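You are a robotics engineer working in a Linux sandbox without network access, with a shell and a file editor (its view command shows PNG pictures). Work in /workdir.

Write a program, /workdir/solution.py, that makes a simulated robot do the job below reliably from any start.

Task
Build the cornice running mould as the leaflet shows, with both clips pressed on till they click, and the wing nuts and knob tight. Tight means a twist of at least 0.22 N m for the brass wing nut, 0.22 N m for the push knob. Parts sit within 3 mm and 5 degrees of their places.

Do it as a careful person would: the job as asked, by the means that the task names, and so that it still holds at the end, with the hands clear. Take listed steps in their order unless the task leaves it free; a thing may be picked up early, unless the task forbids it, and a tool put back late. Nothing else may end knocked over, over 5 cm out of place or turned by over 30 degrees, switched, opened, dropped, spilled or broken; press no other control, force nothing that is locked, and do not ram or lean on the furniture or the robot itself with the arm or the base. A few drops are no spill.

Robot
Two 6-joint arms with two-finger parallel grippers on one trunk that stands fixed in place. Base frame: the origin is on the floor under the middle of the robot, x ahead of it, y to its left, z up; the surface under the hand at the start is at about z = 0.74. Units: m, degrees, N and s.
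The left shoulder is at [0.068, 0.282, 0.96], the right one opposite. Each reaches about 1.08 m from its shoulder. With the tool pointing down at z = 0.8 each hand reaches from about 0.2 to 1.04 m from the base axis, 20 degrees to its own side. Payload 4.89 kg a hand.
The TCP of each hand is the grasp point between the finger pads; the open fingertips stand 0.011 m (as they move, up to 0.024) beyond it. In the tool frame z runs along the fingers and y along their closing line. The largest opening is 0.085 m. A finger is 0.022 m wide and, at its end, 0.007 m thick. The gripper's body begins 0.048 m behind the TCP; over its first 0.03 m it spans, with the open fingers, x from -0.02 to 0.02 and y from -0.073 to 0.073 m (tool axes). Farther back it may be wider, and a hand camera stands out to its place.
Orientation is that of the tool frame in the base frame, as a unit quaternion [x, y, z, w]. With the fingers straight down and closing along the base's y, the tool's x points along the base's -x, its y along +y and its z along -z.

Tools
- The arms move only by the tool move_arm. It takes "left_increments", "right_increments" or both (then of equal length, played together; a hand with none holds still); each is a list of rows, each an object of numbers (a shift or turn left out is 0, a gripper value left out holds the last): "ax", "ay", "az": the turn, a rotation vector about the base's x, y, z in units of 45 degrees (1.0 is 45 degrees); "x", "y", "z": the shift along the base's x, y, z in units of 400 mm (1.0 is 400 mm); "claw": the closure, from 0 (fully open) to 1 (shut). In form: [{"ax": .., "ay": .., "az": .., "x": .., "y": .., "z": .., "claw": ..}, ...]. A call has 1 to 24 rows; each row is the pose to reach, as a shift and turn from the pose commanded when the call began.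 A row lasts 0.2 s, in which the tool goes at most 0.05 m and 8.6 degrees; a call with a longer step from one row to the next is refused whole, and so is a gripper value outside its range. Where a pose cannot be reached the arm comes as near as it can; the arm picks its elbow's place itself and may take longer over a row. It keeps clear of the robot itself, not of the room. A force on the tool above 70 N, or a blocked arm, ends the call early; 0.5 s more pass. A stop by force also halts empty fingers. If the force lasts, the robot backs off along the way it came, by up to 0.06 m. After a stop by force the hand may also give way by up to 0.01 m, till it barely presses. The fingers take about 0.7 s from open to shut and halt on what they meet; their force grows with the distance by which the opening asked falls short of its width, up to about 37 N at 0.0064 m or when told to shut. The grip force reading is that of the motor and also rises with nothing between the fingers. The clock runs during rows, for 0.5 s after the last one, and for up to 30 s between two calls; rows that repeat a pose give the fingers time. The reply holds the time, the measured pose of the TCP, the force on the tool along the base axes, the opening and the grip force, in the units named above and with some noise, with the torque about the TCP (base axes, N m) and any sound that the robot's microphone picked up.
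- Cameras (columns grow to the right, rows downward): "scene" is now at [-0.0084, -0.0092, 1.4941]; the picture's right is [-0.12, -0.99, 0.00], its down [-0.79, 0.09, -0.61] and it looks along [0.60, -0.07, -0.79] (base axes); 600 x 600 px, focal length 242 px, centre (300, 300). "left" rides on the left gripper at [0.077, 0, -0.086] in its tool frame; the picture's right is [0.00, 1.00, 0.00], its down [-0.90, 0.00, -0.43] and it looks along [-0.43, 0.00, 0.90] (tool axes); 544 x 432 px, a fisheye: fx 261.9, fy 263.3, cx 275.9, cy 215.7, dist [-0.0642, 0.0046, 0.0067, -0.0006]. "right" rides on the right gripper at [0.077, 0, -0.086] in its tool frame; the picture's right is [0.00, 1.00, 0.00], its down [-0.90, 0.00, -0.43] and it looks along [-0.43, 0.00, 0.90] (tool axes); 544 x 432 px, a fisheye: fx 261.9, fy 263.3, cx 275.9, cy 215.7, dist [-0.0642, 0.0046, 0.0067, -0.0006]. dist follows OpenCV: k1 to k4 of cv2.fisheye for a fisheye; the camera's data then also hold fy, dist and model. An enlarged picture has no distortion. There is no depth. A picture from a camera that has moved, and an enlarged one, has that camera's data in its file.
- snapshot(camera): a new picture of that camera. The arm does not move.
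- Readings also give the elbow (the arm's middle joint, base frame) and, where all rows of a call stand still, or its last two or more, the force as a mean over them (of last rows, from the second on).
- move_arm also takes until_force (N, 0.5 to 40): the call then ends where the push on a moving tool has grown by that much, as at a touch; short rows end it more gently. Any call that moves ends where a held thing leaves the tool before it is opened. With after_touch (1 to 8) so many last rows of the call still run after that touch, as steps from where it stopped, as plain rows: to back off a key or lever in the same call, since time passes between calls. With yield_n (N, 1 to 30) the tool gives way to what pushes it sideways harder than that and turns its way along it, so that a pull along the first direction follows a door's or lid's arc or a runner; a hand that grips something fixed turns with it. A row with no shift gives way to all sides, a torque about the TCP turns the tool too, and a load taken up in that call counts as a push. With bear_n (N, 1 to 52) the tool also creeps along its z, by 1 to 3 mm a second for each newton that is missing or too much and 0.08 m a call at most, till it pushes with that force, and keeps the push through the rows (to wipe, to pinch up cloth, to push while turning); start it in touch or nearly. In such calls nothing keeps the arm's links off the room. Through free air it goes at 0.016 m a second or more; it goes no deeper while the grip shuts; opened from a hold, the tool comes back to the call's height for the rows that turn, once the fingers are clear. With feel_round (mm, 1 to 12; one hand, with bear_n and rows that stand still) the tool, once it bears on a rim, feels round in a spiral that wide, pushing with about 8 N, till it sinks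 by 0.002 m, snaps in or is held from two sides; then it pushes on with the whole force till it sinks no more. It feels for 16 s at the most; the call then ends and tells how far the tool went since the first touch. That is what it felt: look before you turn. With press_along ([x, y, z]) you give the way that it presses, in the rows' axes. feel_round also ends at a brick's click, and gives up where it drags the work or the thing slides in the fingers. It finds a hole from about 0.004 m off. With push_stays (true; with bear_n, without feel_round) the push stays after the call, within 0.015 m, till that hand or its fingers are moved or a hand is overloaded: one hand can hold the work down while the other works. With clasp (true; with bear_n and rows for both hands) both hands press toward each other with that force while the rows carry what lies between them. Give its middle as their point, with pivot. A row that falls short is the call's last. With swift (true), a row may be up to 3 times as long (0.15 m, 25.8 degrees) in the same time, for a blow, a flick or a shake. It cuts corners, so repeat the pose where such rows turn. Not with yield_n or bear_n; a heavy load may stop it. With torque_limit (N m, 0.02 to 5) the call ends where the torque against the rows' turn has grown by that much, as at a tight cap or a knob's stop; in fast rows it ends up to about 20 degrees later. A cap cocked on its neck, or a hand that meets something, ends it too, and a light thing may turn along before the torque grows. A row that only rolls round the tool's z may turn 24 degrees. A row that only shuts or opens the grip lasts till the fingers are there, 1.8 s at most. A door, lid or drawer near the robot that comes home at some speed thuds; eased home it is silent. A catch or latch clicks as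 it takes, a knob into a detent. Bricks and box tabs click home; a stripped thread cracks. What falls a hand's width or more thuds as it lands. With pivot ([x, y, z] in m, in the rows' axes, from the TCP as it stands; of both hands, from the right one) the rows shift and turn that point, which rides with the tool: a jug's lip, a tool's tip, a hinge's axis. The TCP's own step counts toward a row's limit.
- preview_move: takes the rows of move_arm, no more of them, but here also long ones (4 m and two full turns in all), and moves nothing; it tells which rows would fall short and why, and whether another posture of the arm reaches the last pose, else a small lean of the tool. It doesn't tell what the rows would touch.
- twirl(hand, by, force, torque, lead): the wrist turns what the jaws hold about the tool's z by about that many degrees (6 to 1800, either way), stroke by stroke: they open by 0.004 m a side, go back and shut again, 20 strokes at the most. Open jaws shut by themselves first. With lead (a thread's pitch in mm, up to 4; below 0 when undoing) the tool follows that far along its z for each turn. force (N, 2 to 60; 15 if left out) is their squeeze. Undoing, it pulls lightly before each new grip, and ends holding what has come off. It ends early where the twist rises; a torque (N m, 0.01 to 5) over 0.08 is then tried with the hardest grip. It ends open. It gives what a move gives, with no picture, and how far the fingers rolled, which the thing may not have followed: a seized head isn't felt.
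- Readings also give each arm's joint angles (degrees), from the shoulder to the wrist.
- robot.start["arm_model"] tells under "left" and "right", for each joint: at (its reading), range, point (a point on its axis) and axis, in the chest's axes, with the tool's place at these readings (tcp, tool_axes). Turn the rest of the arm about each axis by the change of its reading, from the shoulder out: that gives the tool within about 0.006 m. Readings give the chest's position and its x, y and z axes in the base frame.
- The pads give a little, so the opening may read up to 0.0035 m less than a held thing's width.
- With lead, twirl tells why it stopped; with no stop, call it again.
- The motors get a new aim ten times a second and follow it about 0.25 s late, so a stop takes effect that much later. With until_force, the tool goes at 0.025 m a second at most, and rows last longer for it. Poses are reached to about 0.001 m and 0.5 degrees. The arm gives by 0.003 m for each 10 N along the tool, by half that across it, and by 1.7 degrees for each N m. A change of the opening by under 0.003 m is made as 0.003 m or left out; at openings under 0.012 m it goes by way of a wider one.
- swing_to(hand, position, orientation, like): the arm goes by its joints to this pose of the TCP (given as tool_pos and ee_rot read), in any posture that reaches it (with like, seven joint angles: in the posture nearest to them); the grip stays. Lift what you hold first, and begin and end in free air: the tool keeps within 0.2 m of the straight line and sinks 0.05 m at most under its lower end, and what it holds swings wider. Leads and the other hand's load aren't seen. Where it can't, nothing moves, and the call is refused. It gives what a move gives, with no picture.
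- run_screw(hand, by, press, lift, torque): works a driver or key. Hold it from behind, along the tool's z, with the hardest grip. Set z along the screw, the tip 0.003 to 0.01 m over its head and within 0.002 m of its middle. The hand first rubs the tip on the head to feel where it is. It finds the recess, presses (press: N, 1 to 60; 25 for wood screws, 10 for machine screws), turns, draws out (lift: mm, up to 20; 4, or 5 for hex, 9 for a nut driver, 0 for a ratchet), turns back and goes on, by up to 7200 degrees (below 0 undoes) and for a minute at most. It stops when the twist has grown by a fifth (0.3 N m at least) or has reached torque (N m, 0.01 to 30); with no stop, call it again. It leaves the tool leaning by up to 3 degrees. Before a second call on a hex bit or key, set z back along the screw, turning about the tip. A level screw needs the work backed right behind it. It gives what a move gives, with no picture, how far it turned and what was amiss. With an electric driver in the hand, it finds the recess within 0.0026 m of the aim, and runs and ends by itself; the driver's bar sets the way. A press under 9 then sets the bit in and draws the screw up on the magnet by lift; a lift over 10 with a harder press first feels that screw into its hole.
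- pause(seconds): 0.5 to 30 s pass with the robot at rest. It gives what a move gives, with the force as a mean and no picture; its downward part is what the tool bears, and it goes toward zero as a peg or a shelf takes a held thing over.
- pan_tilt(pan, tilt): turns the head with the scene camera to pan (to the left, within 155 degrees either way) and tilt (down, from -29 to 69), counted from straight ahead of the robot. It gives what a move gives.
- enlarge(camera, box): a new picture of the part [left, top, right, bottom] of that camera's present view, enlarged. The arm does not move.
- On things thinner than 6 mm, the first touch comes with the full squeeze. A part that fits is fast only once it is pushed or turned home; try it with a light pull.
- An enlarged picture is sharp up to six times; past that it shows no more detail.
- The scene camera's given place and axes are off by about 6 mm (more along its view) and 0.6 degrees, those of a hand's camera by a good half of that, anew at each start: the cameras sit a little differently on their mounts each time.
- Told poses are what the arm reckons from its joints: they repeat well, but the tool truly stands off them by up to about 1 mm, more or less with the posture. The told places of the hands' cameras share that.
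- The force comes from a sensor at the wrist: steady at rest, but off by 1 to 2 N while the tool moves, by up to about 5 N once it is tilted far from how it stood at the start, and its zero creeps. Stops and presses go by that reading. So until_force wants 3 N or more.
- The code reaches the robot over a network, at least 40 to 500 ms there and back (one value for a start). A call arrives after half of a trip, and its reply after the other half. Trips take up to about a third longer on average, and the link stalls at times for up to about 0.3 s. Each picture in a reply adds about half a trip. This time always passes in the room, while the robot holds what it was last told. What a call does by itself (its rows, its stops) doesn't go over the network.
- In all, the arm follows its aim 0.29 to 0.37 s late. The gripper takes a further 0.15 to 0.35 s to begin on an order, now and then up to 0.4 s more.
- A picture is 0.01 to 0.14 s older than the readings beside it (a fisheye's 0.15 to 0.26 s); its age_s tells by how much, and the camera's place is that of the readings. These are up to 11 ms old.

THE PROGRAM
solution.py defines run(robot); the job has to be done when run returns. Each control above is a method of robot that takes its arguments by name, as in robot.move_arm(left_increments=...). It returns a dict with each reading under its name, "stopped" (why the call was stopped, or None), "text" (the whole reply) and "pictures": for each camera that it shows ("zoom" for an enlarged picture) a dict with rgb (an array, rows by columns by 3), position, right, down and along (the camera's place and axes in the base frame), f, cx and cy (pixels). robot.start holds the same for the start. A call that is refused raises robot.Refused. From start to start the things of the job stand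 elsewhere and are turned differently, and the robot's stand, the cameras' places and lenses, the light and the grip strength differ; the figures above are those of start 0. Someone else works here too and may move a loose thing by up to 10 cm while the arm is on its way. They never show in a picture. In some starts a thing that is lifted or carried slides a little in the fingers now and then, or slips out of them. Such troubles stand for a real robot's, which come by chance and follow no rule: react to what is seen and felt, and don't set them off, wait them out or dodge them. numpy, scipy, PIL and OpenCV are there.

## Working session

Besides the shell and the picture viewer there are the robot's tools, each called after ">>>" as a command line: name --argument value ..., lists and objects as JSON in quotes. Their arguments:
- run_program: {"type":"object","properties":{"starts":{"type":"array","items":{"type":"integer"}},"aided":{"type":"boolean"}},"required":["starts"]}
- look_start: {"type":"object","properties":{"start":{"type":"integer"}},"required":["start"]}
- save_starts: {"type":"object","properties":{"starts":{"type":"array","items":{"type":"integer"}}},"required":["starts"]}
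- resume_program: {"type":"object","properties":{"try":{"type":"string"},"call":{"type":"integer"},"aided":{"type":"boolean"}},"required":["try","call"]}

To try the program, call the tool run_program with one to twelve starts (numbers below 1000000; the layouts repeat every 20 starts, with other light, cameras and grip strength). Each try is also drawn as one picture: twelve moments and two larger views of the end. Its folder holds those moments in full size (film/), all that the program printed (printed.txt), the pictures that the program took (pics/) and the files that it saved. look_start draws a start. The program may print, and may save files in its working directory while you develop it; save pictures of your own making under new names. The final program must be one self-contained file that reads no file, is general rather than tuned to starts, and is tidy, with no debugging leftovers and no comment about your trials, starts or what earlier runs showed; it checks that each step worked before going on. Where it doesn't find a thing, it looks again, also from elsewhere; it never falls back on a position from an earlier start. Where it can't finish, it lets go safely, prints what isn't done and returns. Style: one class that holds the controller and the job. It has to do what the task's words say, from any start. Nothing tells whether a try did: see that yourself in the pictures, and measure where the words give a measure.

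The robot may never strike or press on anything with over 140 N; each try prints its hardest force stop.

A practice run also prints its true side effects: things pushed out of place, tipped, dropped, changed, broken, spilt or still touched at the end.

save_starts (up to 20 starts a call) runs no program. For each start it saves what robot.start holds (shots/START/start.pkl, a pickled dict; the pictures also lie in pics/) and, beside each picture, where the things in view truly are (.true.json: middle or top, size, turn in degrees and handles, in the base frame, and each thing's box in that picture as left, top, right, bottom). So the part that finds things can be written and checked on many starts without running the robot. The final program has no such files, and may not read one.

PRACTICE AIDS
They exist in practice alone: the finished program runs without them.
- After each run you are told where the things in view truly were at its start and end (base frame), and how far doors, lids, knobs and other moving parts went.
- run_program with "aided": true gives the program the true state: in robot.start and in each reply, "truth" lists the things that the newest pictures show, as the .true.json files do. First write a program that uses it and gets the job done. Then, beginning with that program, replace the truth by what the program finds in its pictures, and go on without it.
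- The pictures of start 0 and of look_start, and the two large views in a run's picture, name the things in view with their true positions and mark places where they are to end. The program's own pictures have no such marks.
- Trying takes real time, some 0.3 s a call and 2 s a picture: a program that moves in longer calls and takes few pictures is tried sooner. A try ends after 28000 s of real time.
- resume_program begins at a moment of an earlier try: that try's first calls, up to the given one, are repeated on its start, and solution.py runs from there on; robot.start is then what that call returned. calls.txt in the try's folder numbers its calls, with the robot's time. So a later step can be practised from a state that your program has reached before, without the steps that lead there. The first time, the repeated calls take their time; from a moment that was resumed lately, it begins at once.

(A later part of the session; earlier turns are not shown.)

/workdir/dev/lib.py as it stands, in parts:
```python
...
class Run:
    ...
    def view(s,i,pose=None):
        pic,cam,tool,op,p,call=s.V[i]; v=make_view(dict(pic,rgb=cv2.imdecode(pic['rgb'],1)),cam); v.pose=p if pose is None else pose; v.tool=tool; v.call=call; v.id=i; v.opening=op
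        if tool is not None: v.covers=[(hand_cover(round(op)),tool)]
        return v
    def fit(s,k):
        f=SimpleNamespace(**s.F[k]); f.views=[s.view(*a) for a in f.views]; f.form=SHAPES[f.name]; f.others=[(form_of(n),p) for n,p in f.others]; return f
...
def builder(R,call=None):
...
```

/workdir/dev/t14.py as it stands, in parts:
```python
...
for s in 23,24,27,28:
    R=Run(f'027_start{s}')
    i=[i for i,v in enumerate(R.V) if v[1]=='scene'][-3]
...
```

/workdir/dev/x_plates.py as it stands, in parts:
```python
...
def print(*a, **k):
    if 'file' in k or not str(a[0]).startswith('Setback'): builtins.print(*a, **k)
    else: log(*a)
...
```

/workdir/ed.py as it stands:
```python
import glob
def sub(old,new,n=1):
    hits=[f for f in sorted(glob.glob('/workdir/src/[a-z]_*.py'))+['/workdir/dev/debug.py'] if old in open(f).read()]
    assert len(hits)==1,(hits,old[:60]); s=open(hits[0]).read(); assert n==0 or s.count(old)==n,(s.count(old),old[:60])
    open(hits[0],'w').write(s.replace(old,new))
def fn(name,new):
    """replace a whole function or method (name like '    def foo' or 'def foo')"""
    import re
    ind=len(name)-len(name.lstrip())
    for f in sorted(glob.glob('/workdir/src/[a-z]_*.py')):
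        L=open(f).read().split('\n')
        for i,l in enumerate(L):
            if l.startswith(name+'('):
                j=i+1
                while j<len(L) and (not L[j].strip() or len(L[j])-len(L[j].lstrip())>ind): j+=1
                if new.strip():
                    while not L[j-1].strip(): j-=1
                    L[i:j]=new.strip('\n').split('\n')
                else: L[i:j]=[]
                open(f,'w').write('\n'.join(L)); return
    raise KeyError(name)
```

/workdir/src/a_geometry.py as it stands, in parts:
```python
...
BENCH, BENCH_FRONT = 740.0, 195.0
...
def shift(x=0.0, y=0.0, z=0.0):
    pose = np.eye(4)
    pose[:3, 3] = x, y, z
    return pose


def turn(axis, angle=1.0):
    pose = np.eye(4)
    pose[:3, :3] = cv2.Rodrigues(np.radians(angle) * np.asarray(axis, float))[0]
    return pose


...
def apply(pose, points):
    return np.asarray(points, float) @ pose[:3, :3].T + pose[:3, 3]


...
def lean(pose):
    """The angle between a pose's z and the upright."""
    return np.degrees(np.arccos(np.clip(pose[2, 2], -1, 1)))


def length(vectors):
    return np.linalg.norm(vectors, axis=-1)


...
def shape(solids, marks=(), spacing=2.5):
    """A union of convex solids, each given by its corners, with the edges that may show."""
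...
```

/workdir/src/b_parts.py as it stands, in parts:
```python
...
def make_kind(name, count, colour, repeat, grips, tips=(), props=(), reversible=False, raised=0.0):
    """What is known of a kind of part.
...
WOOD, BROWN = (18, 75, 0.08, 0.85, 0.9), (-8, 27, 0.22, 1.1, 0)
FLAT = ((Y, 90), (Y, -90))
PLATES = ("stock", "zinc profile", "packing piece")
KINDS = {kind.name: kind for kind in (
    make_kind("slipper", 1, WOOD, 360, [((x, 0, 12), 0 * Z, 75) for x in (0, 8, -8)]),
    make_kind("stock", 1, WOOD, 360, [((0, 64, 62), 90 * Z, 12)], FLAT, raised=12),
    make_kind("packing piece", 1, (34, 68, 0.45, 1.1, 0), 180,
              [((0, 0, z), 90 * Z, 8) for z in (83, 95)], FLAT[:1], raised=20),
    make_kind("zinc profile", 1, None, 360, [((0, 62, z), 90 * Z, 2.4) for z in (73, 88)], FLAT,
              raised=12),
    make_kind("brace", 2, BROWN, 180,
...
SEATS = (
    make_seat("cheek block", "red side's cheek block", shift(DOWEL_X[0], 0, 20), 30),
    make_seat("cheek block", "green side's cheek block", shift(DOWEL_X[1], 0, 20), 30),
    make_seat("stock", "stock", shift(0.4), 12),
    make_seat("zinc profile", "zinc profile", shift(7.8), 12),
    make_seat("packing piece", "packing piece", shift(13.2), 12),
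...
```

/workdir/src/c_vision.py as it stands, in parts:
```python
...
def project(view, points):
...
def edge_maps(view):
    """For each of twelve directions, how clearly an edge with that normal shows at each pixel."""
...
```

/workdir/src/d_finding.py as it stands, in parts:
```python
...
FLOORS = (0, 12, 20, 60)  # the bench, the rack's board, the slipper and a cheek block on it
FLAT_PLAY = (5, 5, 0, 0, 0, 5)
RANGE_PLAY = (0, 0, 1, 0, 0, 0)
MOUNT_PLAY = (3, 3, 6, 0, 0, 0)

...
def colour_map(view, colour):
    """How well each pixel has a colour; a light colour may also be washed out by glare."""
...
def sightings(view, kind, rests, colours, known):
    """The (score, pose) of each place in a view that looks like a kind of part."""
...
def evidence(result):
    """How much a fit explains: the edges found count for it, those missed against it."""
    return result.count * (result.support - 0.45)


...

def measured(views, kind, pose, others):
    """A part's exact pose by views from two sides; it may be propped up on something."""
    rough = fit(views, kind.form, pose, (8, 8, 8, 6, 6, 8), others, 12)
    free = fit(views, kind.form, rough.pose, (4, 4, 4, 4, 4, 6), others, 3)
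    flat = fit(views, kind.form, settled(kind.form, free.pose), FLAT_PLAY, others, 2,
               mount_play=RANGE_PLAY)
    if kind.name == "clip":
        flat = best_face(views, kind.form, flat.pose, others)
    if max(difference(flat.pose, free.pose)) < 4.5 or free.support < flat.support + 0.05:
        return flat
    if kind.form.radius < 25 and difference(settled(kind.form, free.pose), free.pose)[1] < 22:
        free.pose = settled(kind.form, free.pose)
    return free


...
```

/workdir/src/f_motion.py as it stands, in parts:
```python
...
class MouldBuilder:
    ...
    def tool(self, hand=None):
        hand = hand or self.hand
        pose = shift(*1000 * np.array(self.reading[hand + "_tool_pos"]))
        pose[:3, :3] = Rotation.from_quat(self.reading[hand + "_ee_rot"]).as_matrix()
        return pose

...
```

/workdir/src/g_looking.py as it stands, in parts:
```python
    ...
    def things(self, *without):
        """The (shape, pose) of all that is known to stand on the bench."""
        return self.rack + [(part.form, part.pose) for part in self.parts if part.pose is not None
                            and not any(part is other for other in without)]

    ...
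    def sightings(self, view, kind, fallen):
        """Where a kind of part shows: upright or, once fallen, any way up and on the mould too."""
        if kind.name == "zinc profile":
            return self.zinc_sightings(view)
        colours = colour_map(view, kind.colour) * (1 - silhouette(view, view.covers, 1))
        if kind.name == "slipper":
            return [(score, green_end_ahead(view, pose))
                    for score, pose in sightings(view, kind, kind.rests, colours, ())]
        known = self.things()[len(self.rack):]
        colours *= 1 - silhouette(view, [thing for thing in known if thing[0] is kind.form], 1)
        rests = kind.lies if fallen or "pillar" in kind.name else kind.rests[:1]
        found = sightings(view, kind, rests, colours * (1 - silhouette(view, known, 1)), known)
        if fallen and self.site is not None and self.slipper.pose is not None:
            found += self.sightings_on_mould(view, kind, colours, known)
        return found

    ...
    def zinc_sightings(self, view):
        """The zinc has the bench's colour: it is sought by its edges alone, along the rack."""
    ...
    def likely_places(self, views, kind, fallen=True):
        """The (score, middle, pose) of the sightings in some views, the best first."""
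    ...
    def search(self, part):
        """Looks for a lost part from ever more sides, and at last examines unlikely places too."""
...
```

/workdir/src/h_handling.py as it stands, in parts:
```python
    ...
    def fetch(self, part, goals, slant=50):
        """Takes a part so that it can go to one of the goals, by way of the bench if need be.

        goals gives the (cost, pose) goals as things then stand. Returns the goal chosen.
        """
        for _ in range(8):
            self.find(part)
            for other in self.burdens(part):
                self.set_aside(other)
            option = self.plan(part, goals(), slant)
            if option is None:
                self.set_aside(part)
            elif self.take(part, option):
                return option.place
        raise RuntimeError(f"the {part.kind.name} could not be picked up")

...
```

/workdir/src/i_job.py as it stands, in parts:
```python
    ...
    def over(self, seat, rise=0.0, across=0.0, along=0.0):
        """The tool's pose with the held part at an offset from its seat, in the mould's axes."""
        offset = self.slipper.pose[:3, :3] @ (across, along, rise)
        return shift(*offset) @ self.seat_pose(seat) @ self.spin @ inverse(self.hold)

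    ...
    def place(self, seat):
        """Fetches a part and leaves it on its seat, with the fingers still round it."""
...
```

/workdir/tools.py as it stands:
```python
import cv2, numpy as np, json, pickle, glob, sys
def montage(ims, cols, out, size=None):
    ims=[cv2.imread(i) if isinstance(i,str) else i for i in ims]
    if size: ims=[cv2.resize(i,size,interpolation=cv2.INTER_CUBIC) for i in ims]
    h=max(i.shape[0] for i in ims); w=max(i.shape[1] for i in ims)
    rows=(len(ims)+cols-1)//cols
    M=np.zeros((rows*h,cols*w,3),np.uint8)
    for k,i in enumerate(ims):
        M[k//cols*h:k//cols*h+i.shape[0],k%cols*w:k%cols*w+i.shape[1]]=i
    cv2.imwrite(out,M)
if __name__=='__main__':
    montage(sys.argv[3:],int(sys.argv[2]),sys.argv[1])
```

View /workdir/tmp/a.png

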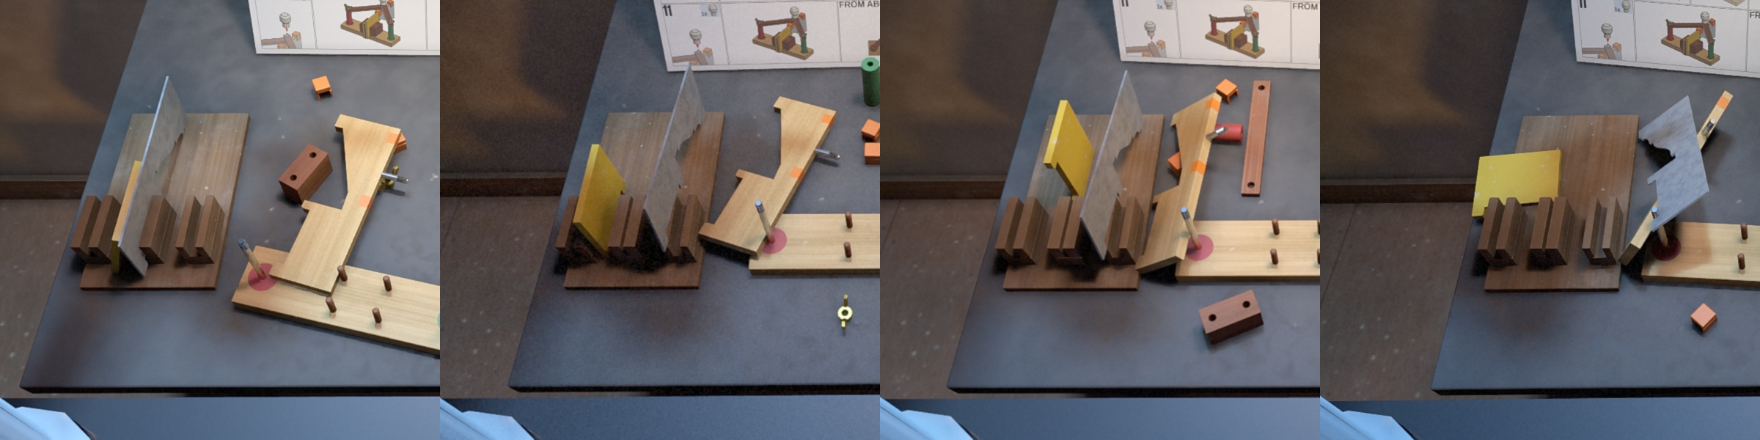

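```bash
cd /workdir; cp -r src tmp/src_before_plates; cat > tmp/e.py <<'E'
from ed import *
sub('''def measured(views,''','''def rocked(views, form, pose, others):
    """The best fit that is reached by tipping a rough pose this way and that, over and over."""
    best = fit(views, form, pose, FREE_PLAY, others, 12)
    for angle in 14, 14, 7, 7, 3:
        tipped = [best.pose @ shift(*form.middle) @ turn(axis, angle * way) @ shift(*-form.middle)
                  for axis in (X, Y, Z) for way in (-1, 1)]
        best = max([best] + [fit(views, form, pose, FREE_PLAY, others, 16) for pose in tipped],
                   key=evidence)
    return best


def measured(views,''')
sub("rough = fit(views, kind.form, pose, (8, 8, 8, 6, 6, 8), others, 12)","rough = fit(views, kind.form, pose, FREE_PLAY, others, 12)")
sub("FLAT_PLAY = (5, 5, 0, 0, 0, 5)\n","FLAT_PLAY = (5, 5, 0, 0, 0, 5)\nFREE_PLAY = (8, 8, 8, 6, 6, 8)\n")
sub("FLAT = ((Y, 90), (Y, -90))\n","TOPPLED = [(Y, angle * way) for angle in (25, 50, 72, 90) for way in (-1, 1)]\n")
sub("90 * Z, 12)], FLAT, raised=12)","90 * Z, 12)], [], TOPPLED, raised=12)")
sub("for z in (83, 95)], FLAT[:1], raised=20)","for z in (83, 95)], [], TOPPLED[::2] + [(X, 90)],\n              raised=20)")
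sub('''make_kind("zinc profile", 1, None, 360, [((0, 62, z), 90 * Z, 2.4) for z in (73, 88)], FLAT,
              raised=12),''','''make_kind("zinc profile", 1, (-400, 400, -1, 0.42, 1.2), 360,
              [((0, 62, z), 90 * Z, 2.4) for z in (73, 88)], [], TOPPLED, raised=12),''')
sub('''        if kind.name == "zinc profile":
            return self.zinc_sightings(view)
''','''        found = self.zinc_sightings(view) if kind.name == "zinc profile" else []
        if found and not fallen:
            return found
''')
sub("        found = sightings(view, kind, rests, colours * (1","        found += sightings(view, kind, rests, colours * (1")
E
PYTHONPATH=. python3 tmp/e.py; cat > dev/t21.py <<'E'
exec(open('/workdir/dev/lib.py').read())
import re
cv2.setNumThreads(1)
def fm(f,p): c=apply(p,f.middle); return f"({c[0]:.0f},{c[1]:.0f},{c[2]:.0f} l{lean(p):.0f})"
def cases(names):
  for name in names:
    R=Run(name); L=open(R.dir+'/dev.txt').read().split('\n'); known={}
    for n,l in enumerate(L):
        if 'DROP' not in l: continue
        a=int(l.split()[0][1:]); kind=re.search(r'DROP ([a-z ]*) \d',l)[1]; T=re.findall(r'-?[\d.]+',L[n+1].split('TRUTH')[1]); true=np.array(T[:3],float)*1000
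        m=builder(R,a); m.seat=[s for s in SEATS if s.name==kind][0]
        for p in m.parts:
            if p.kind.name in known: p.pose=known[p.kind.name]
        part=[p for p in m.parts if p.kind.name==kind][0]; part.pose=None
        i=[i for i,v in enumerate(R.V) if a+4<v[5]][0]
        yield name,R,m,part,i,true,T[-1]
        known[kind]=part.pose
if __name__=='__main__':
  ims=[]
  for name,R,m,part,i,true,tilt in cases(sys.argv[1:]):
    V=[R.view(i),R.view(i+2)]; f=part.form; t=time.time()
    P=m.likely_places(V,part.kind); t1=time.time()-t
    res=[rocked(V,f,p,m.things()) for _,_,p in P[:4]]; b=max(res,key=evidence); part.pose=b.pose
    print(name[-2:],part.kind.name[:5],true,tilt,[(round(float(s),2),round(length(c-true))) for s,c,_ in P[:4]],[round(length(apply(r.pose,f.middle)-true)) for r in res],fm(f,b.pose),f'{b.support:.2f}/{b.weakest:.2f} {t1:.0f}s {time.time()-t-t1:.0f}s')
    pickle.dump(b.pose,open(f'tmp/pose_{name}_{part.kind.name[:4]}.pkl','wb'))
E
python3 dev/t21.py 027_start23 027_start24 > tmp/o1 2>&1 & python3 dev/t21.py 027_start27 027_start28 > tmp/o2 2>&1; wait; cat tmp/o1 tmp/o2
```

```text
Traceback (most recent call last):
  File "/workdir/dev/t21.py", line 20, in <module>
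    for name,R,m,part,i,true,tilt in cases(sys.argv[1:]):
                                     ~~~~~^^^^^^^^^^^^^^
  File "/workdir/dev/t21.py", line 10, in cases
    a=int(l.split()[0][1:]); kind=re.search(r'DROP ([a-z ]*) \d',l)[1]; T=re.findall(r'-?[\d.]+',L[n+1].split('TRUTH')[1]); true=np.array(T[:3],float)*1000
                                                                                                 ~~~~~~~~~~~~~~~~~~~~~^^^
IndexError: list index out of range
27 stock [442. 189. 783.] 51 [(0.29, 87), (0.28, 153), (0.27, 168), (0.26, 88)] [87, 156, 165, 87] (433,262,738 l69) 0.70/0.68 13s 4s
27 zinc  [443. 269. 814.] 10 [(0.5, 244), (0.49, 229), (0.48, 125), (0.41, 66)] [235, 219, 126, 59] (636,172,772 l42) 0.88/0.81 13s 4s
27 packi [458. 329. 804.] 90 [(0.75, 17), (0.61, 14), (0.61, 14), (0.47, 18)] [2, 2, 2, 12] (458,330,805 l90) 0.92/0.91 6s 3s
28 stock [440. 123. 798.] 24 [(0.5, 2), (0.35, 107), (0.35, 108), (0.34, 106)] [1, 107, 106, 106] (439,123,798 l24) 0.80/0.72 13s 4s
28 zinc  [452. 132. 809.] 64 [(0.46, 53), (0.44, 208), (0.43, 188), (0.43, 190)] [94, 209, 187, 185] (632,146,766 l41) 0.84/0.75 13s 3s
28 packi [451. 333. 756.] 90 [(0.6, 16), (0.6, 15), (0.51, 27), (0.45, 16)] [4, 4, 10, 4] (449,332,759 l90) 0.92/0.90 6s 3s
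```

```bash
cd /workdir; sed -i "s/T=re.findall(r'-?\[\\\\d.\]+',L\[n+1\].split/T=re.findall(r'-?[\\\\d.]+',[x for x in L[n:] if 'TRUTH' in x][0].split/" dev/t21.py; cat > dev/t22.py <<'E'
__name__='x'; exec(open('/workdir/dev/t21.py').read())
ims=[]
for name,R,m,part,i,true,tilt in cases(['027_start27','027_start28','027_start24']):
    part.pose=None
    if (name[-2:],part.kind.name[:4]) in (('27','stoc'),('27','zinc'),('28','zinc'),('24','stoc')):
        col=[]
        for v in R.view(i),R.view(i+2):
            c=colour_map(v,part.kind.colour); im=255*(v.rgb[...,::-1].clip(0,255)/255)**.7; im[...,1]=np.maximum(im[...,1]*.8,c*255)
            col.append(cv2.resize(im.astype('u1'),(400,330)))
        ims.append(np.vstack(col))
cv2.imwrite('tmp/a.png',np.hstack(ims))
E
python3 dev/t22.py
```

```text
(no output)
```

View /workdir/tmp/a.png

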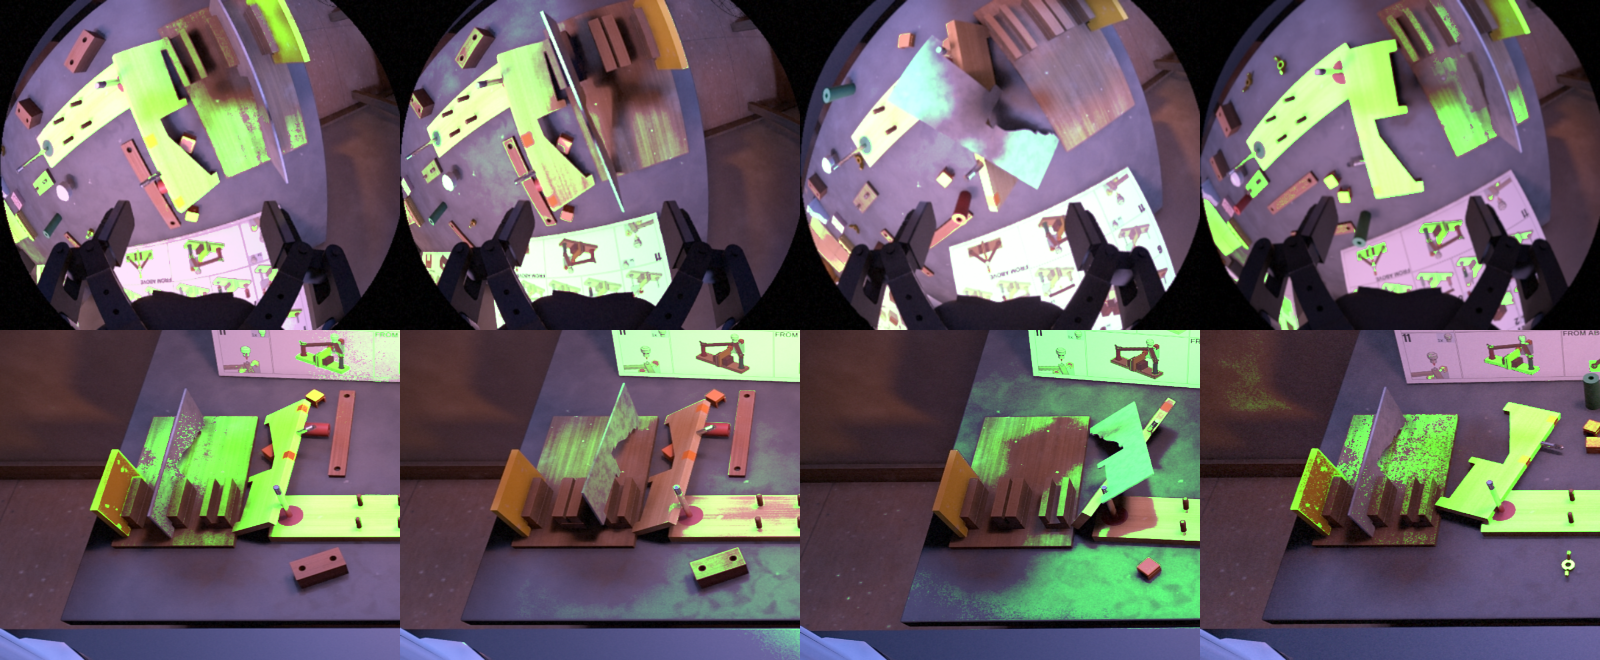

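```bash
cd /workdir; for f in edge_maps edge_scores edge_lines project; do sed -n "/^def $f(/,/^def /p" src/c_vision.py | head -n -2; done; sed -n '/^def edge_samples/,/^def circle/p' src/a_geometry.py | head -12
```

```text
def edge_maps(view):
    """For each of twelve directions, how clearly an edge with that normal shows at each pixel."""
    if "edges" not in view.cache:
        smooth = cv2.GaussianBlur(view.rgb, (0, 0), 0.6)
        dx, dy = (cv2.Sobel(smooth, cv2.CV_32F, *order, scale=1 / 8) for order in ((1, 0), (0, 1)))
        xx, yy, xy = (dx * dx).sum(2), (dy * dy).sum(2), (dx * dy).sum(2)
        power = np.hypot(xx - yy, 2 * xy) / (3 + 0.06 * length(smooth)) ** 2
        clarity = power / (0.4 + 0.5 * power + 0.5 * cv2.dilate(power, np.ones((3, 3))))
        angle = np.arctan2(2 * xy, xx - yy)
        view.cache["edges"] = np.array([
            255 * clarity * np.maximum(0, np.cos(angle - k * np.pi / 6)) ** 2 for k in range(12)
        ]).astype(np.uint8)
    return view.cache["edges"]

def edge_scores(maps, pixels, across, radius):
    """How well edge samples lie on the edge maps, for each shift up to the radius."""
    layers = np.round(np.arctan2(across[:, 1], across[:, 0]) * 12 / np.pi).astype(int) % 12
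    total = np.zeros((2 * radius + 1, 2 * radius + 1), np.float32)
    for layer, (u, v) in zip(layers, np.round(pixels).astype(int).tolist()):
        left, top = max(0, radius - u), max(0, radius - v)
        window = maps[layer, v - radius + top:v + radius + 1, u - radius + left:u + radius + 1]
        total[top:top + window.shape[0], left:left + window.shape[1]] += window
    return total / (255 * len(pixels))

def edge_lines(view, pose, edges):
    """The pixel, direction and normal of each edge sample in the picture."""
    pixels = project(view, apply(pose, edges[:, 0]))
    along = unit(project(view, apply(pose, edges[:, 0] + 0.1 * edges[:, 1])) - pixels)
    return pixels, along, along[:, ::-1] * (1, -1)

def project(view, points):
    local = (np.asarray(points, float) - view.pose[:3, 3]) @ view.pose[:3, :3]
    if view.fisheye is None:
        scale = 1 / np.maximum(local[..., 2], 1e-3)
    else:
        aside = length(local[..., :2]) + 1e-9
        scale = distort(view, np.minimum(np.arctan2(aside, local[..., 2]), 1.6)) / aside
    return local[..., :2] * scale[..., None] * view.focal + view.centre

def edge_samples(a, b, normal_1, normal_2, spacing):
    """Rows of (point, direction, normal, normal) along the edge from a to b."""
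    count = max(1, int(round(length(b - a) / spacing)))
    return [(a + (b - a) * (i + 0.5) / count, unit(b - a), normal_1, normal_2)
            for i in range(count)]


def circle(radius, x, y, z, normal=Z):
```

```bash
cd /workdir; cat > tmp/e.py <<'E'
from ed import *
fn("def rocked",'''
def fallen_poses(views, form, place):
    """The likeliest poses of a plate that fell near a place and may lean on anything.

    A swarm of poses is jostled by ever smaller steps; those whose rim lies best on edges go on.
    """
    def posed(states):
        poses = np.tile(np.eye(4), (len(states), 1, 1))
        poses[:, :3, :3] = Rotation.from_euler("ZYX", states[:, 3:], degrees=True).as_matrix()
        poses[:, :3, 3] = states[:, :3] - poses[:, :3, :3] @ form.middle
        poses[:, 2, 3] = BENCH + abs(states[:, 2]) - (poses[:, 2, :3] @ form.corners.T).min(1)
        return poses

    def scored(states, charts):
        poses, total = posed(states), 0
        poses[:, :3, 0] *= np.sign(poses[:, 2:3, 0])
        points = rim[:, 0] @ poses[:, :3, :3].transpose(0, 2, 1) + poses[:, None, :3, 3]
        onward = points + rim[:, 1] @ poses[:, :3, :3].transpose(0, 2, 1)
        for view, chart in zip(views, charts):
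            pixels = project(view, points)
            along = project(view, onward) - pixels
            layers = np.round(np.arctan2(-along[..., 0], along[..., 1]) * 12 / np.pi).astype(int) % 12
            pixels = pixels.round().clip(0, np.array(chart.shape[:0:-1]) - 1).astype(int)
            total += np.sqrt(chart[layers, pixels[..., 1], pixels[..., 0]].mean(1))
        return total

    rim = form.edges[form.edges[:, 2:, 0].max(1) > 0.999]
    rim, random = rim[::len(rim) // 40], np.random.default_rng()
    pitch = 15 if form.radius > 100 else 180
    states = random.uniform(-1, 1, (80000, 6)) * (130, 130, 20, 180, 100, pitch)
    states[:, :2] += place[:2]
    for blur, count in (10, 3000), (7, 1500), (5, 600), (3, 200), (2, 60):
        charts = [edge_nearness(view, blur) for view in views]
        scores = np.hstack([scored(batch, charts) for batch in np.array_split(states, 10)])
        best = np.argsort(-scores)[:count]
        states, scores = states[best], scores[best]
        for _ in range(25):
            jostled = states + random.normal(0, 0.4 * blur, states.shape) * (1, 1, 1, 0.6, 2, 0.8)
            gains = np.maximum(scored(jostled, charts) - scores, 0)
            states, scores = np.where(gains[:, None] > 0, jostled, states), scores + gains
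    return posed(states[np.argsort(-scores)[:20]])
''')
sub('''def edge_scores(''','''def edge_nearness(view, blur):
    """For each of twelve directions, how near each pixel is to a clear edge with that normal."""
    ways = np.array([cv2.distanceTransform(np.uint8(layer < 110), cv2.DIST_L2, 3)
                     for layer in edge_maps(view)])
    return np.pad(1 / (1 + (ways[:, 1:-1, 1:-1] / blur) ** 2), ((0, 0), (1, 1), (1, 1)))


def edge_scores(''')
E
PYTHONPATH=. python3 tmp/e.py; cat > dev/t23.py <<'E'
__name__='x'; exec(open('/workdir/dev/t21.py').read())
for name,R,m,part,i,true,tilt in cases(sys.argv[1:]):
    V=[R.view(i),R.view(i+2)]; f=part.form; t=time.time()
    P=fallen_poses(V,f,V[0].tool[:3,3]); t1=time.time()-t
    res=[fit(V,f,p,FREE_PLAY,m.things(),3) for p in P]; b=max(res,key=evidence); part.pose=b.pose
    print(name[-2:],part.kind.name[:5],true,tilt,[round(length(apply(p,f.middle)-true)) for p in P[:6]],fm(f,b.pose),f'{b.support:.2f}/{b.weakest:.2f} {t1:.0f}s {time.time()-t-t1:.0f}s')
    pickle.dump(b.pose,open(f'tmp/pose_{name}_{part.kind.name[:4]}.pkl','wb'))
E
python3 dev/t23.py 027_start23 027_start24 > tmp/o1 2>&1 & python3 dev/t23.py 027_start27 027_start28 > tmp/o2 2>&1; wait; cat tmp/o1 tmp/o2
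```

```text
23 stock [412. 137. 767.] 90 [1, 1, 2, 1, 2, 2] (411,137,768 l90) 0.84/0.78 6s 1s
23 zinc  [435. 370. 794.] 0 [1, 2, 3, 1, 2, 3] (434,370,796 l0) 0.85/0.83 6s 1s
23 packi [375. 391. 795.] 25 [3, 3, 154, 3, 145, 1] (375,391,795 l25) 0.86/0.77 5s 1s
24 stock [457. 151. 760.] 88 [148, 152, 150, 145, 148, 151] (601,167,791 l41) 0.40/0.39 6s 1s
24 zinc  [452. 268. 814.] 10 [185, 180, 184, 175, 183, 180] (452,266,815 l10) 0.78/0.71 6s 1s
24 packi [395. 354. 797.] 0 [13, 10, 10, 12, 9, 10] (394,349,798 l7) 0.70/0.60 4s 1s
27 stock [442. 189. 783.] 51 [166, 166, 161, 158, 201, 149] (597,163,807 l45) 0.46/0.41 6s 1s
27 zinc  [443. 269. 814.] 10 [182, 212, 183, 153, 201, 191] (444,269,815 l10) 0.83/0.76 6s 0s
27 packi [458. 329. 804.] 90 [15, 83, 9, 21, 24, 141] (462,333,793 l93) 0.65/0.56 5s 1s
28 stock [440. 123. 798.] 24 [159, 153, 155, 151, 144, 141] (439,123,798 l24) 0.80/0.72 6s 1s
28 zinc  [452. 132. 809.] 64 [176, 167, 157, 159, 147, 153] (625,150,774 l41) 0.81/0.68 6s 1s
28 packi [451. 333. 756.] 90 [110, 5, 3, 6, 4, 2] (449,332,759 l90) 0.92/0.90 5s 1s
```

```bash
cd /workdir; cat > tmp/e.py <<'E'
from ed import *
fn("def edge_nearness",'''
def edge_nearness(view, blur):
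    """For each of twelve directions, how near each pixel is to a lone edge with that normal."""
    ways = np.array([cv2.distanceTransform(np.uint8(layer < 110), cv2.DIST_L2, 3)
                     for layer in edge_maps(view)])
    near = 1 / (1 + (ways[:, 1:-1, 1:-1] / blur) ** 2)
    return np.pad(np.maximum(near - np.median(near, 0), 0), ((0, 0), (1, 1), (1, 1)))
''')
sub("        return total\n\n    rim =","        return total - (length(states[:, :2] - place[:2]) / 250) ** 4\n\n    rim =")
E
PYTHONPATH=. python3 tmp/e.py; sed -i 's/V\[0\].tool\[:3,3\])/V[0].tool[:3,3]-(30,0,0))/' dev/t23.py
python3 dev/t23.py 027_start23 027_start24 > tmp/o1 2>&1 & python3 dev/t23.py 027_start27 027_start28 > tmp/o2 2>&1; wait; cat tmp/o1 tmp/o2
```

```text
23 stock [412. 137. 767.] 90 [1, 1, 1, 1, 1, 0] (411,137,768 l90) 0.84/0.79 7s 1s
23 zinc  [435. 370. 794.] 0 [6, 25, 10, 4, 3, 26] (434,370,796 l0) 0.85/0.84 7s 1s
23 packi [375. 391. 795.] 25 [102, 99, 102, 96, 5, 17] (374,388,792 l154) 0.55/0.53 6s 1s
24 stock [457. 151. 760.] 88 [178, 178, 178, 178, 178, 178] (447,308,850 l33) 0.46/0.43 7s 1s
24 zinc  [452. 268. 814.] 10 [7, 8, 10, 6, 10, 9] (445,261,816 l13) 0.70/0.57 7s 1s
24 packi [395. 354. 797.] 0 [15, 69, 16, 73, 10, 10] (394,349,798 l7) 0.78/0.63 6s 1s
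27 stock [442. 189. 783.] 51 [197, 196, 201, 203, 197, 226] (442,189,784 l51) 0.83/0.77 7s 1s
27 zinc  [443. 269. 814.] 10 [10, 8, 4, 3, 12, 6] (444,269,815 l10) 0.83/0.75 7s 1s
27 packi [458. 329. 804.] 90 [12, 93, 61, 42, 45, 91] (462,325,817 l87) 0.51/0.42 6s 1s
28 stock [440. 123. 798.] 24 [3, 1, 3, 129, 134, 1] (439,123,798 l24) 0.80/0.72 7s 1s
28 zinc  [452. 132. 809.] 64 [120, 116, 135, 129, 133, 120] (604,80,787 l41) 0.74/0.62 7s 1s
28 packi [451. 333. 756.] 90 [130, 116, 6, 3, 4, 2] (449,332,759 l90) 0.92/0.90 5s 0s
```

```bash
cd /workdir; cat > dev/t24.py <<'E'
__name__='x'; exec(open('/workdir/dev/t21.py').read())
import inspect
SRC=open('src/d_finding.py').read(); SRC=SRC[SRC.index('def fallen_poses'):SRC.index('def measured')]
NEAR=open('src/c_vision.py').read(); SRC+=NEAR[NEAR.index('def edge_nearness'):NEAR.index('def edge_scores')]
C=[]
for name,R,m,part,i,true,tilt in cases([f'027_start{s}' for s in (23,24,27,28)]):
    C.append(([R.view(i),R.view(i+2)],part.form,true))
def trial(tag,*subs):
    s=SRC
    for a,b in subs: assert a in s,a; s=s.replace(a,b)
    exec(s,globals()); t=time.time(); out=[]
    for V,f,true in C:
        d=[length(apply(p,f.middle)-true) for p in fallen_poses(V,f,V[0].tool[:3,3]-(30,0,0))]
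        out.append(next((str(k) for k,x in enumerate(d) if x<6),'-'))
    print(tag,' '.join(out),f'{(time.time()-t)/12:.0f}s',flush=True)
exec(open(sys.argv[1]).read())
E
cat > tmp/v1.py <<'E'
S="(10, 3000), (7, 1500), (5, 600), (3, 200), (2, 60)"
trial('wide',(S,"(8, 20000), (7, 8000), (6, 4000), (5,2000), (4, 1000),(3,1000), (3, 500), (2,300),(2,300),(1.5,200),(1, 100)"),("range(25)","range(8)"))
trial('half',("near - np.median(near, 0)","near - 0.5*np.median(near, 0)"),(S,"(8, 20000), (7, 8000), (6, 4000), (5,2000), (4, 1000),(3,1000), (3, 500), (2,300),(2,300),(1.5,200),(1, 100)"),("range(25)","range(8)"))
E
cat > tmp/v2.py <<'E'
S="(10, 3000), (7, 1500), (5, 600), (3, 200), (2, 60)"
trial('thr160',("layer < 110","layer < 160"),(S,"(8, 20000), (7, 8000), (6, 4000), (5,2000), (4, 1000),(3,1000), (3, 500), (2,300),(2,300),(1.5,200),(1, 100)"),("range(25)","range(8)"))
trial('blur14',("layer < 110","layer < 140"),(S,"(14, 20000), (10, 8000), (8, 4000), (6,2000), (4, 1000),(3,1000), (3, 500), (2,300),(2,300),(1.5,200),(1, 100)"),("range(25)","range(8)"))
E
export OMP_NUM_THREADS=1 OPENBLAS_NUM_THREADS=1; python3 dev/t24.py tmp/v1.py > tmp/o1 2>&1 & python3 dev/t24.py tmp/v2.py > tmp/o2 2>&1; wait; cat tmp/o1 tmp/o2
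```

```text
wide 0 0 0 - - 19 3 1 0 0 - 0 10s
half 0 0 15 - 2 - 0 6 1 0 - 0 10s
thr160 0 0 - - 4 - 3 0 - 6 - 0 10s
blur14 0 0 7 - 18 - 3 1 - 0 - 0 10s
```

```bash
cd /workdir; cat > tmp/e.py <<'E'
from ed import *
sub('"ZYX"','"ZXY"')
sub("(130, 130, 20, 180, 100, pitch)","(130, 130, 20, 180, pitch, 100)")
sub("(1, 1, 1, 0.6, 2, 0.8)","(1, 1, 1, 0.6, 0.7, 2)")
sub("(10, 3000), (7, 1500), (5, 600), (3, 200), (2, 60)","(10, 20000), (8, 8000), (6, 4000), (5, 2000), (4, 2000), (3, 1000), (3, 1000), (2, 1000)")
sub("for _ in range(25):","for _ in range(8):")
sub("near - np.median(near, 0)","near - 0.7 * np.median(near, 0)")
sub('''    return posed(states[np.argsort(-scores)[:20]])
''','''    poses, kept = posed(states[np.argsort(-scores)]), []
    while len(poses) and len(kept) < 60:
        kept.append(poses[0])
        poses = poses[abs((poses - poses[0]) * (1, 1, 1, 0.02)).max((1, 2)) > 0.25]
    return kept
''')
E
PYTHONPATH=. python3 tmp/e.py; python3 - <<'E'
s=open('/workdir/dev/t24.py').read()
s=s.replace("part.form,true))","part.form,true,m.things()))").replace("for V,f,true in C","for V,f,true,O in C")
s=s.replace("""        d=[length(apply(p,f.middle)-true) for p in fallen_poses(V,f,V[0].tool[:3,3]-(30,0,0))]
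        out.append(next((str(k) for k,x in enumerate(d) if x<6),'-'))""","""        res=[fit(V,f,p,FREE_PLAY,O,8) for p in fallen_poses(V,f,V[0].tool[:3,3]-(30,0,0))]
        res=[fit(V,f,r.pose,FREE_PLAY,O,3) if r.support>.4 else r for r in res]
        ok=[length(apply(r.pose,f.middle)-true)<5 for r in res]; e=np.array([evidence(r) for r in res]); ok=np.array(ok)
        out.append(f"{ok.argmax() if ok.any() else '-'}({max(e[ok],default=0):.0f}/{max(e[~ok]):.0f})")""")
open('/workdir/dev/t24.py','w').write(s)
E
echo "trial('a')" > tmp/v1.py; echo "trial('b',('layer < 110','layer < 80'))" > tmp/v2.py
export OMP_NUM_THREADS=1 OPENBLAS_NUM_THREADS=1; python3 dev/t24.py tmp/v1.py > tmp/o1 2>&1 & python3 dev/t24.py tmp/v2.py > tmp/o2 2>&1; wait; cat tmp/o1 tmp/o2
```

```text
Traceback (most recent call last):
  File "/workdir/dev/t24.py", line 18, in <module>
    exec(open(sys.argv[1]).read())
    ~~~~^^^^^^^^^^^^^^^^^^^^^^^^^^
  File "<string>", line 1, in <module>
  File "/workdir/dev/t24.py", line 16, in trial
    out.append(f"{ok.argmax() if ok.any() else '-'}({max(e[ok],default=0):.0f}/{max(e[~ok]):.0f})")
                                                                                ~~~^^^^^^^^
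ValueError: max() iterable argument is empty
Traceback (most recent call last):
  File "/workdir/dev/t24.py", line 18, in <module>
    exec(open(sys.argv[1]).read())
    ~~~~^^^^^^^^^^^^^^^^^^^^^^^^^^
  File "<string>", line 1, in <module>
  File "/workdir/dev/t24.py", line 16, in trial
    out.append(f"{ok.argmax() if ok.any() else '-'}({max(e[ok],default=0):.0f}/{max(e[~ok]):.0f})")
                                                                                ~~~^^^^^^^^
ValueError: max() iterable argument is emptyTraceback (most recent call last):
  File "/workdir/tmp/e.py", line 6, in <module>
    sub("for _ in range(25):","for _ in range(8):")
    ~~~^^^^^^^^^^^^^^^^^^^^^^^^^^^^^^^^^^^^^^^^^^^^
  File "/workdir/ed.py", line 4, in sub
    assert len(hits)==1,(hits,old[:60]); s=open(hits[0]).read(); assert n==0 or s.count(old)==n,(s.count(old),old[:60])
           ^^^^^^^^^^^^
AssertionError: (['/workdir/src/b_parts.py', '/workdir/src/d_finding.py'], 'for _ in range(25):')
```

```bash
cd /workdir && wc -l src/*.py && diff -rq src tmp/src_before_plates; diff -r tmp/src_before_plates src | cut -c1-140 | head -220
```

```text
  162 src/a_geometry.py
  227 src/b_parts.py
  220 src/c_vision.py
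  225 src/d_finding.py
  157 src/e_room.py
  168 src/f_motion.py
  231 src/g_looking.py
  287 src/h_handling.py
  328 src/i_job.py
 2005 total
Files src/b_parts.py and tmp/src_before_plates/b_parts.py differ
Files src/c_vision.py and tmp/src_before_plates/c_vision.py differ
Files src/d_finding.py and tmp/src_before_plates/d_finding.py differ
Files src/g_looking.py and tmp/src_before_plates/g_looking.py differ
diff -r tmp/src_before_plates/b_parts.py src/b_parts.py
91c91
< FLAT = ((Y, 90), (Y, -90))
---
> TOPPLED = [(Y, angle * way) for angle in (25, 50, 72, 90) for way in (-1, 1)]
95c95
<     make_kind("stock", 1, WOOD, 360, [((0, 64, 62), 90 * Z, 12)], FLAT, raised=12),
---
>     make_kind("stock", 1, WOOD, 360, [((0, 64, 62), 90 * Z, 12)], [], TOPPLED, raised=12),
97,99c97,100
<               [((0, 0, z), 90 * Z, 8) for z in (83, 95)], FLAT[:1], raised=20),
<     make_kind("zinc profile", 1, None, 360, [((0, 62, z), 90 * Z, 2.4) for z in (73, 88)], FLAT,
<               raised=12),
---
>               [((0, 0, z), 90 * Z, 8) for z in (83, 95)], [], TOPPLED[::2] + [(X, 90)],
>               raised=20),
>     make_kind("zinc profile", 1, (-400, 400, -1, 0.42, 1.2), 360,
>               [((0, 62, z), 90 * Z, 2.4) for z in (73, 88)], [], TOPPLED, raised=12),
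diff -r tmp/src_before_plates/c_vision.py src/c_vision.py
108a109,116
> def edge_nearness(view, blur):
>     """For each of twelve directions, how near each pixel is to a lone edge with that normal."""
>     ways = np.array([cv2.distanceTransform(np.uint8(layer < 110), cv2.DIST_L2, 3)
>                      for layer in edge_maps(view)])
>     near = 1 / (1 + (ways[:, 1:-1, 1:-1] / blur) ** 2)
>     return np.pad(np.maximum(near - np.median(near, 0), 0), ((0, 0), (1, 1), (1, 1)))
> 
> 
diff -r tmp/src_before_plates/d_finding.py src/d_finding.py
10a11
> FREE_PLAY = (8, 8, 8, 6, 6, 8)
160a162,203
> def fallen_poses(views, form, place):
>     """The likeliest poses of a plate that fell near a place and may lean on anything.
> 
>     A swarm of poses is jostled by ever smaller steps; those whose rim lies best on edges go on.
>     """
>     def posed(states):
>         poses = np.tile(np.eye(4), (len(states), 1, 1))
>         poses[:, :3, :3] = Rotation.from_euler("ZXY", states[:, 3:], degrees=True).as_matrix()
>         poses[:, :3, 3] = states[:, :3] - poses[:, :3, :3] @ form.middle
>         poses[:, 2, 3] = BENCH + abs(states[:, 2]) - (poses[:, 2, :3] @ form.corners.T).min(1)
>         return poses
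> 
>     def scored(states, charts):
>         poses, total = posed(states), 0
>         poses[:, :3, 0] *= np.sign(poses[:, 2:3, 0])
>         points = rim[:, 0] @ poses[:, :3, :3].transpose(0, 2, 1) + poses[:, None, :3, 3]
>         onward = points + rim[:, 1] @ poses[:, :3, :3].transpose(0, 2, 1)
>         for view, chart in zip(views, charts):
>             pixels = project(view, points)
>             along = project(view, onward) - pixels
>             layers = np.round(np.arctan2(-along[..., 0], along[..., 1]) * 12 / np.pi).astype(int) % 12
>             pixels = pixels.round().clip(0, np.array(chart.shape[:0:-1]) - 1).astype(int)
>             total += np.sqrt(chart[layers, pixels[..., 1], pixels[..., 0]].mean(1))
>         return total - (length(states[:, :2] - place[:2]) / 250) ** 4
> 
>     rim = form.edges[form.edges[:, 2:, 0].max(1) > 0.999]
>     rim, random = rim[::len(rim) // 40], np.random.default_rng()
>     pitch = 15 if form.radius > 100 else 180
>     states = random.uniform(-1, 1, (80000, 6)) * (130, 130, 20, 180, pitch, 100)
>     states[:, :2] += place[:2]
>     for blur, count in (10, 20000), (8, 8000), (6, 4000), (5, 2000), (4, 2000), (3, 1000), (3, 1000), (2, 1000):
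>         charts = [edge_nearness(view, blur) for view in views]
>         scores = np.hstack([scored(batch, charts) for batch in np.array_split(states, 10)])
>         best = np.argsort(-scores)[:count]
>         states, scores = states[best], scores[best]
>         for _ in range(25):
>             jostled = states + random.normal(0, 0.4 * blur, states.shape) * (1, 1, 1, 0.6, 0.7, 2)
>             gains = np.maximum(scored(jostled, charts) - scores, 0)
>             states, scores = np.where(gains[:, None] > 0, jostled, states), scores + gains
>     return posed(states[np.argsort(-scores)[:20]])
> 
> 
163c206
<     rough = fit(views, kind.form, pose, (8, 8, 8, 6, 6, 8), others, 12)
---
>     rough = fit(views, kind.form, pose, FREE_PLAY, others, 12)
diff -r tmp/src_before_plates/g_looking.py src/g_looking.py
75,76c75,77
<         if kind.name == "zinc profile":
<             return self.zinc_sightings(view)
---
>         found = self.zinc_sightings(view) if kind.name == "zinc profile" else []
>         if found and not fallen:
>             return found
84c85
<         found = sightings(view, kind, rests, colours * (1 - silhouette(view, known, 1)), known)
---
>         found += sightings(view, kind, rests, colours * (1 - silhouette(view, known, 1)), known)
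```

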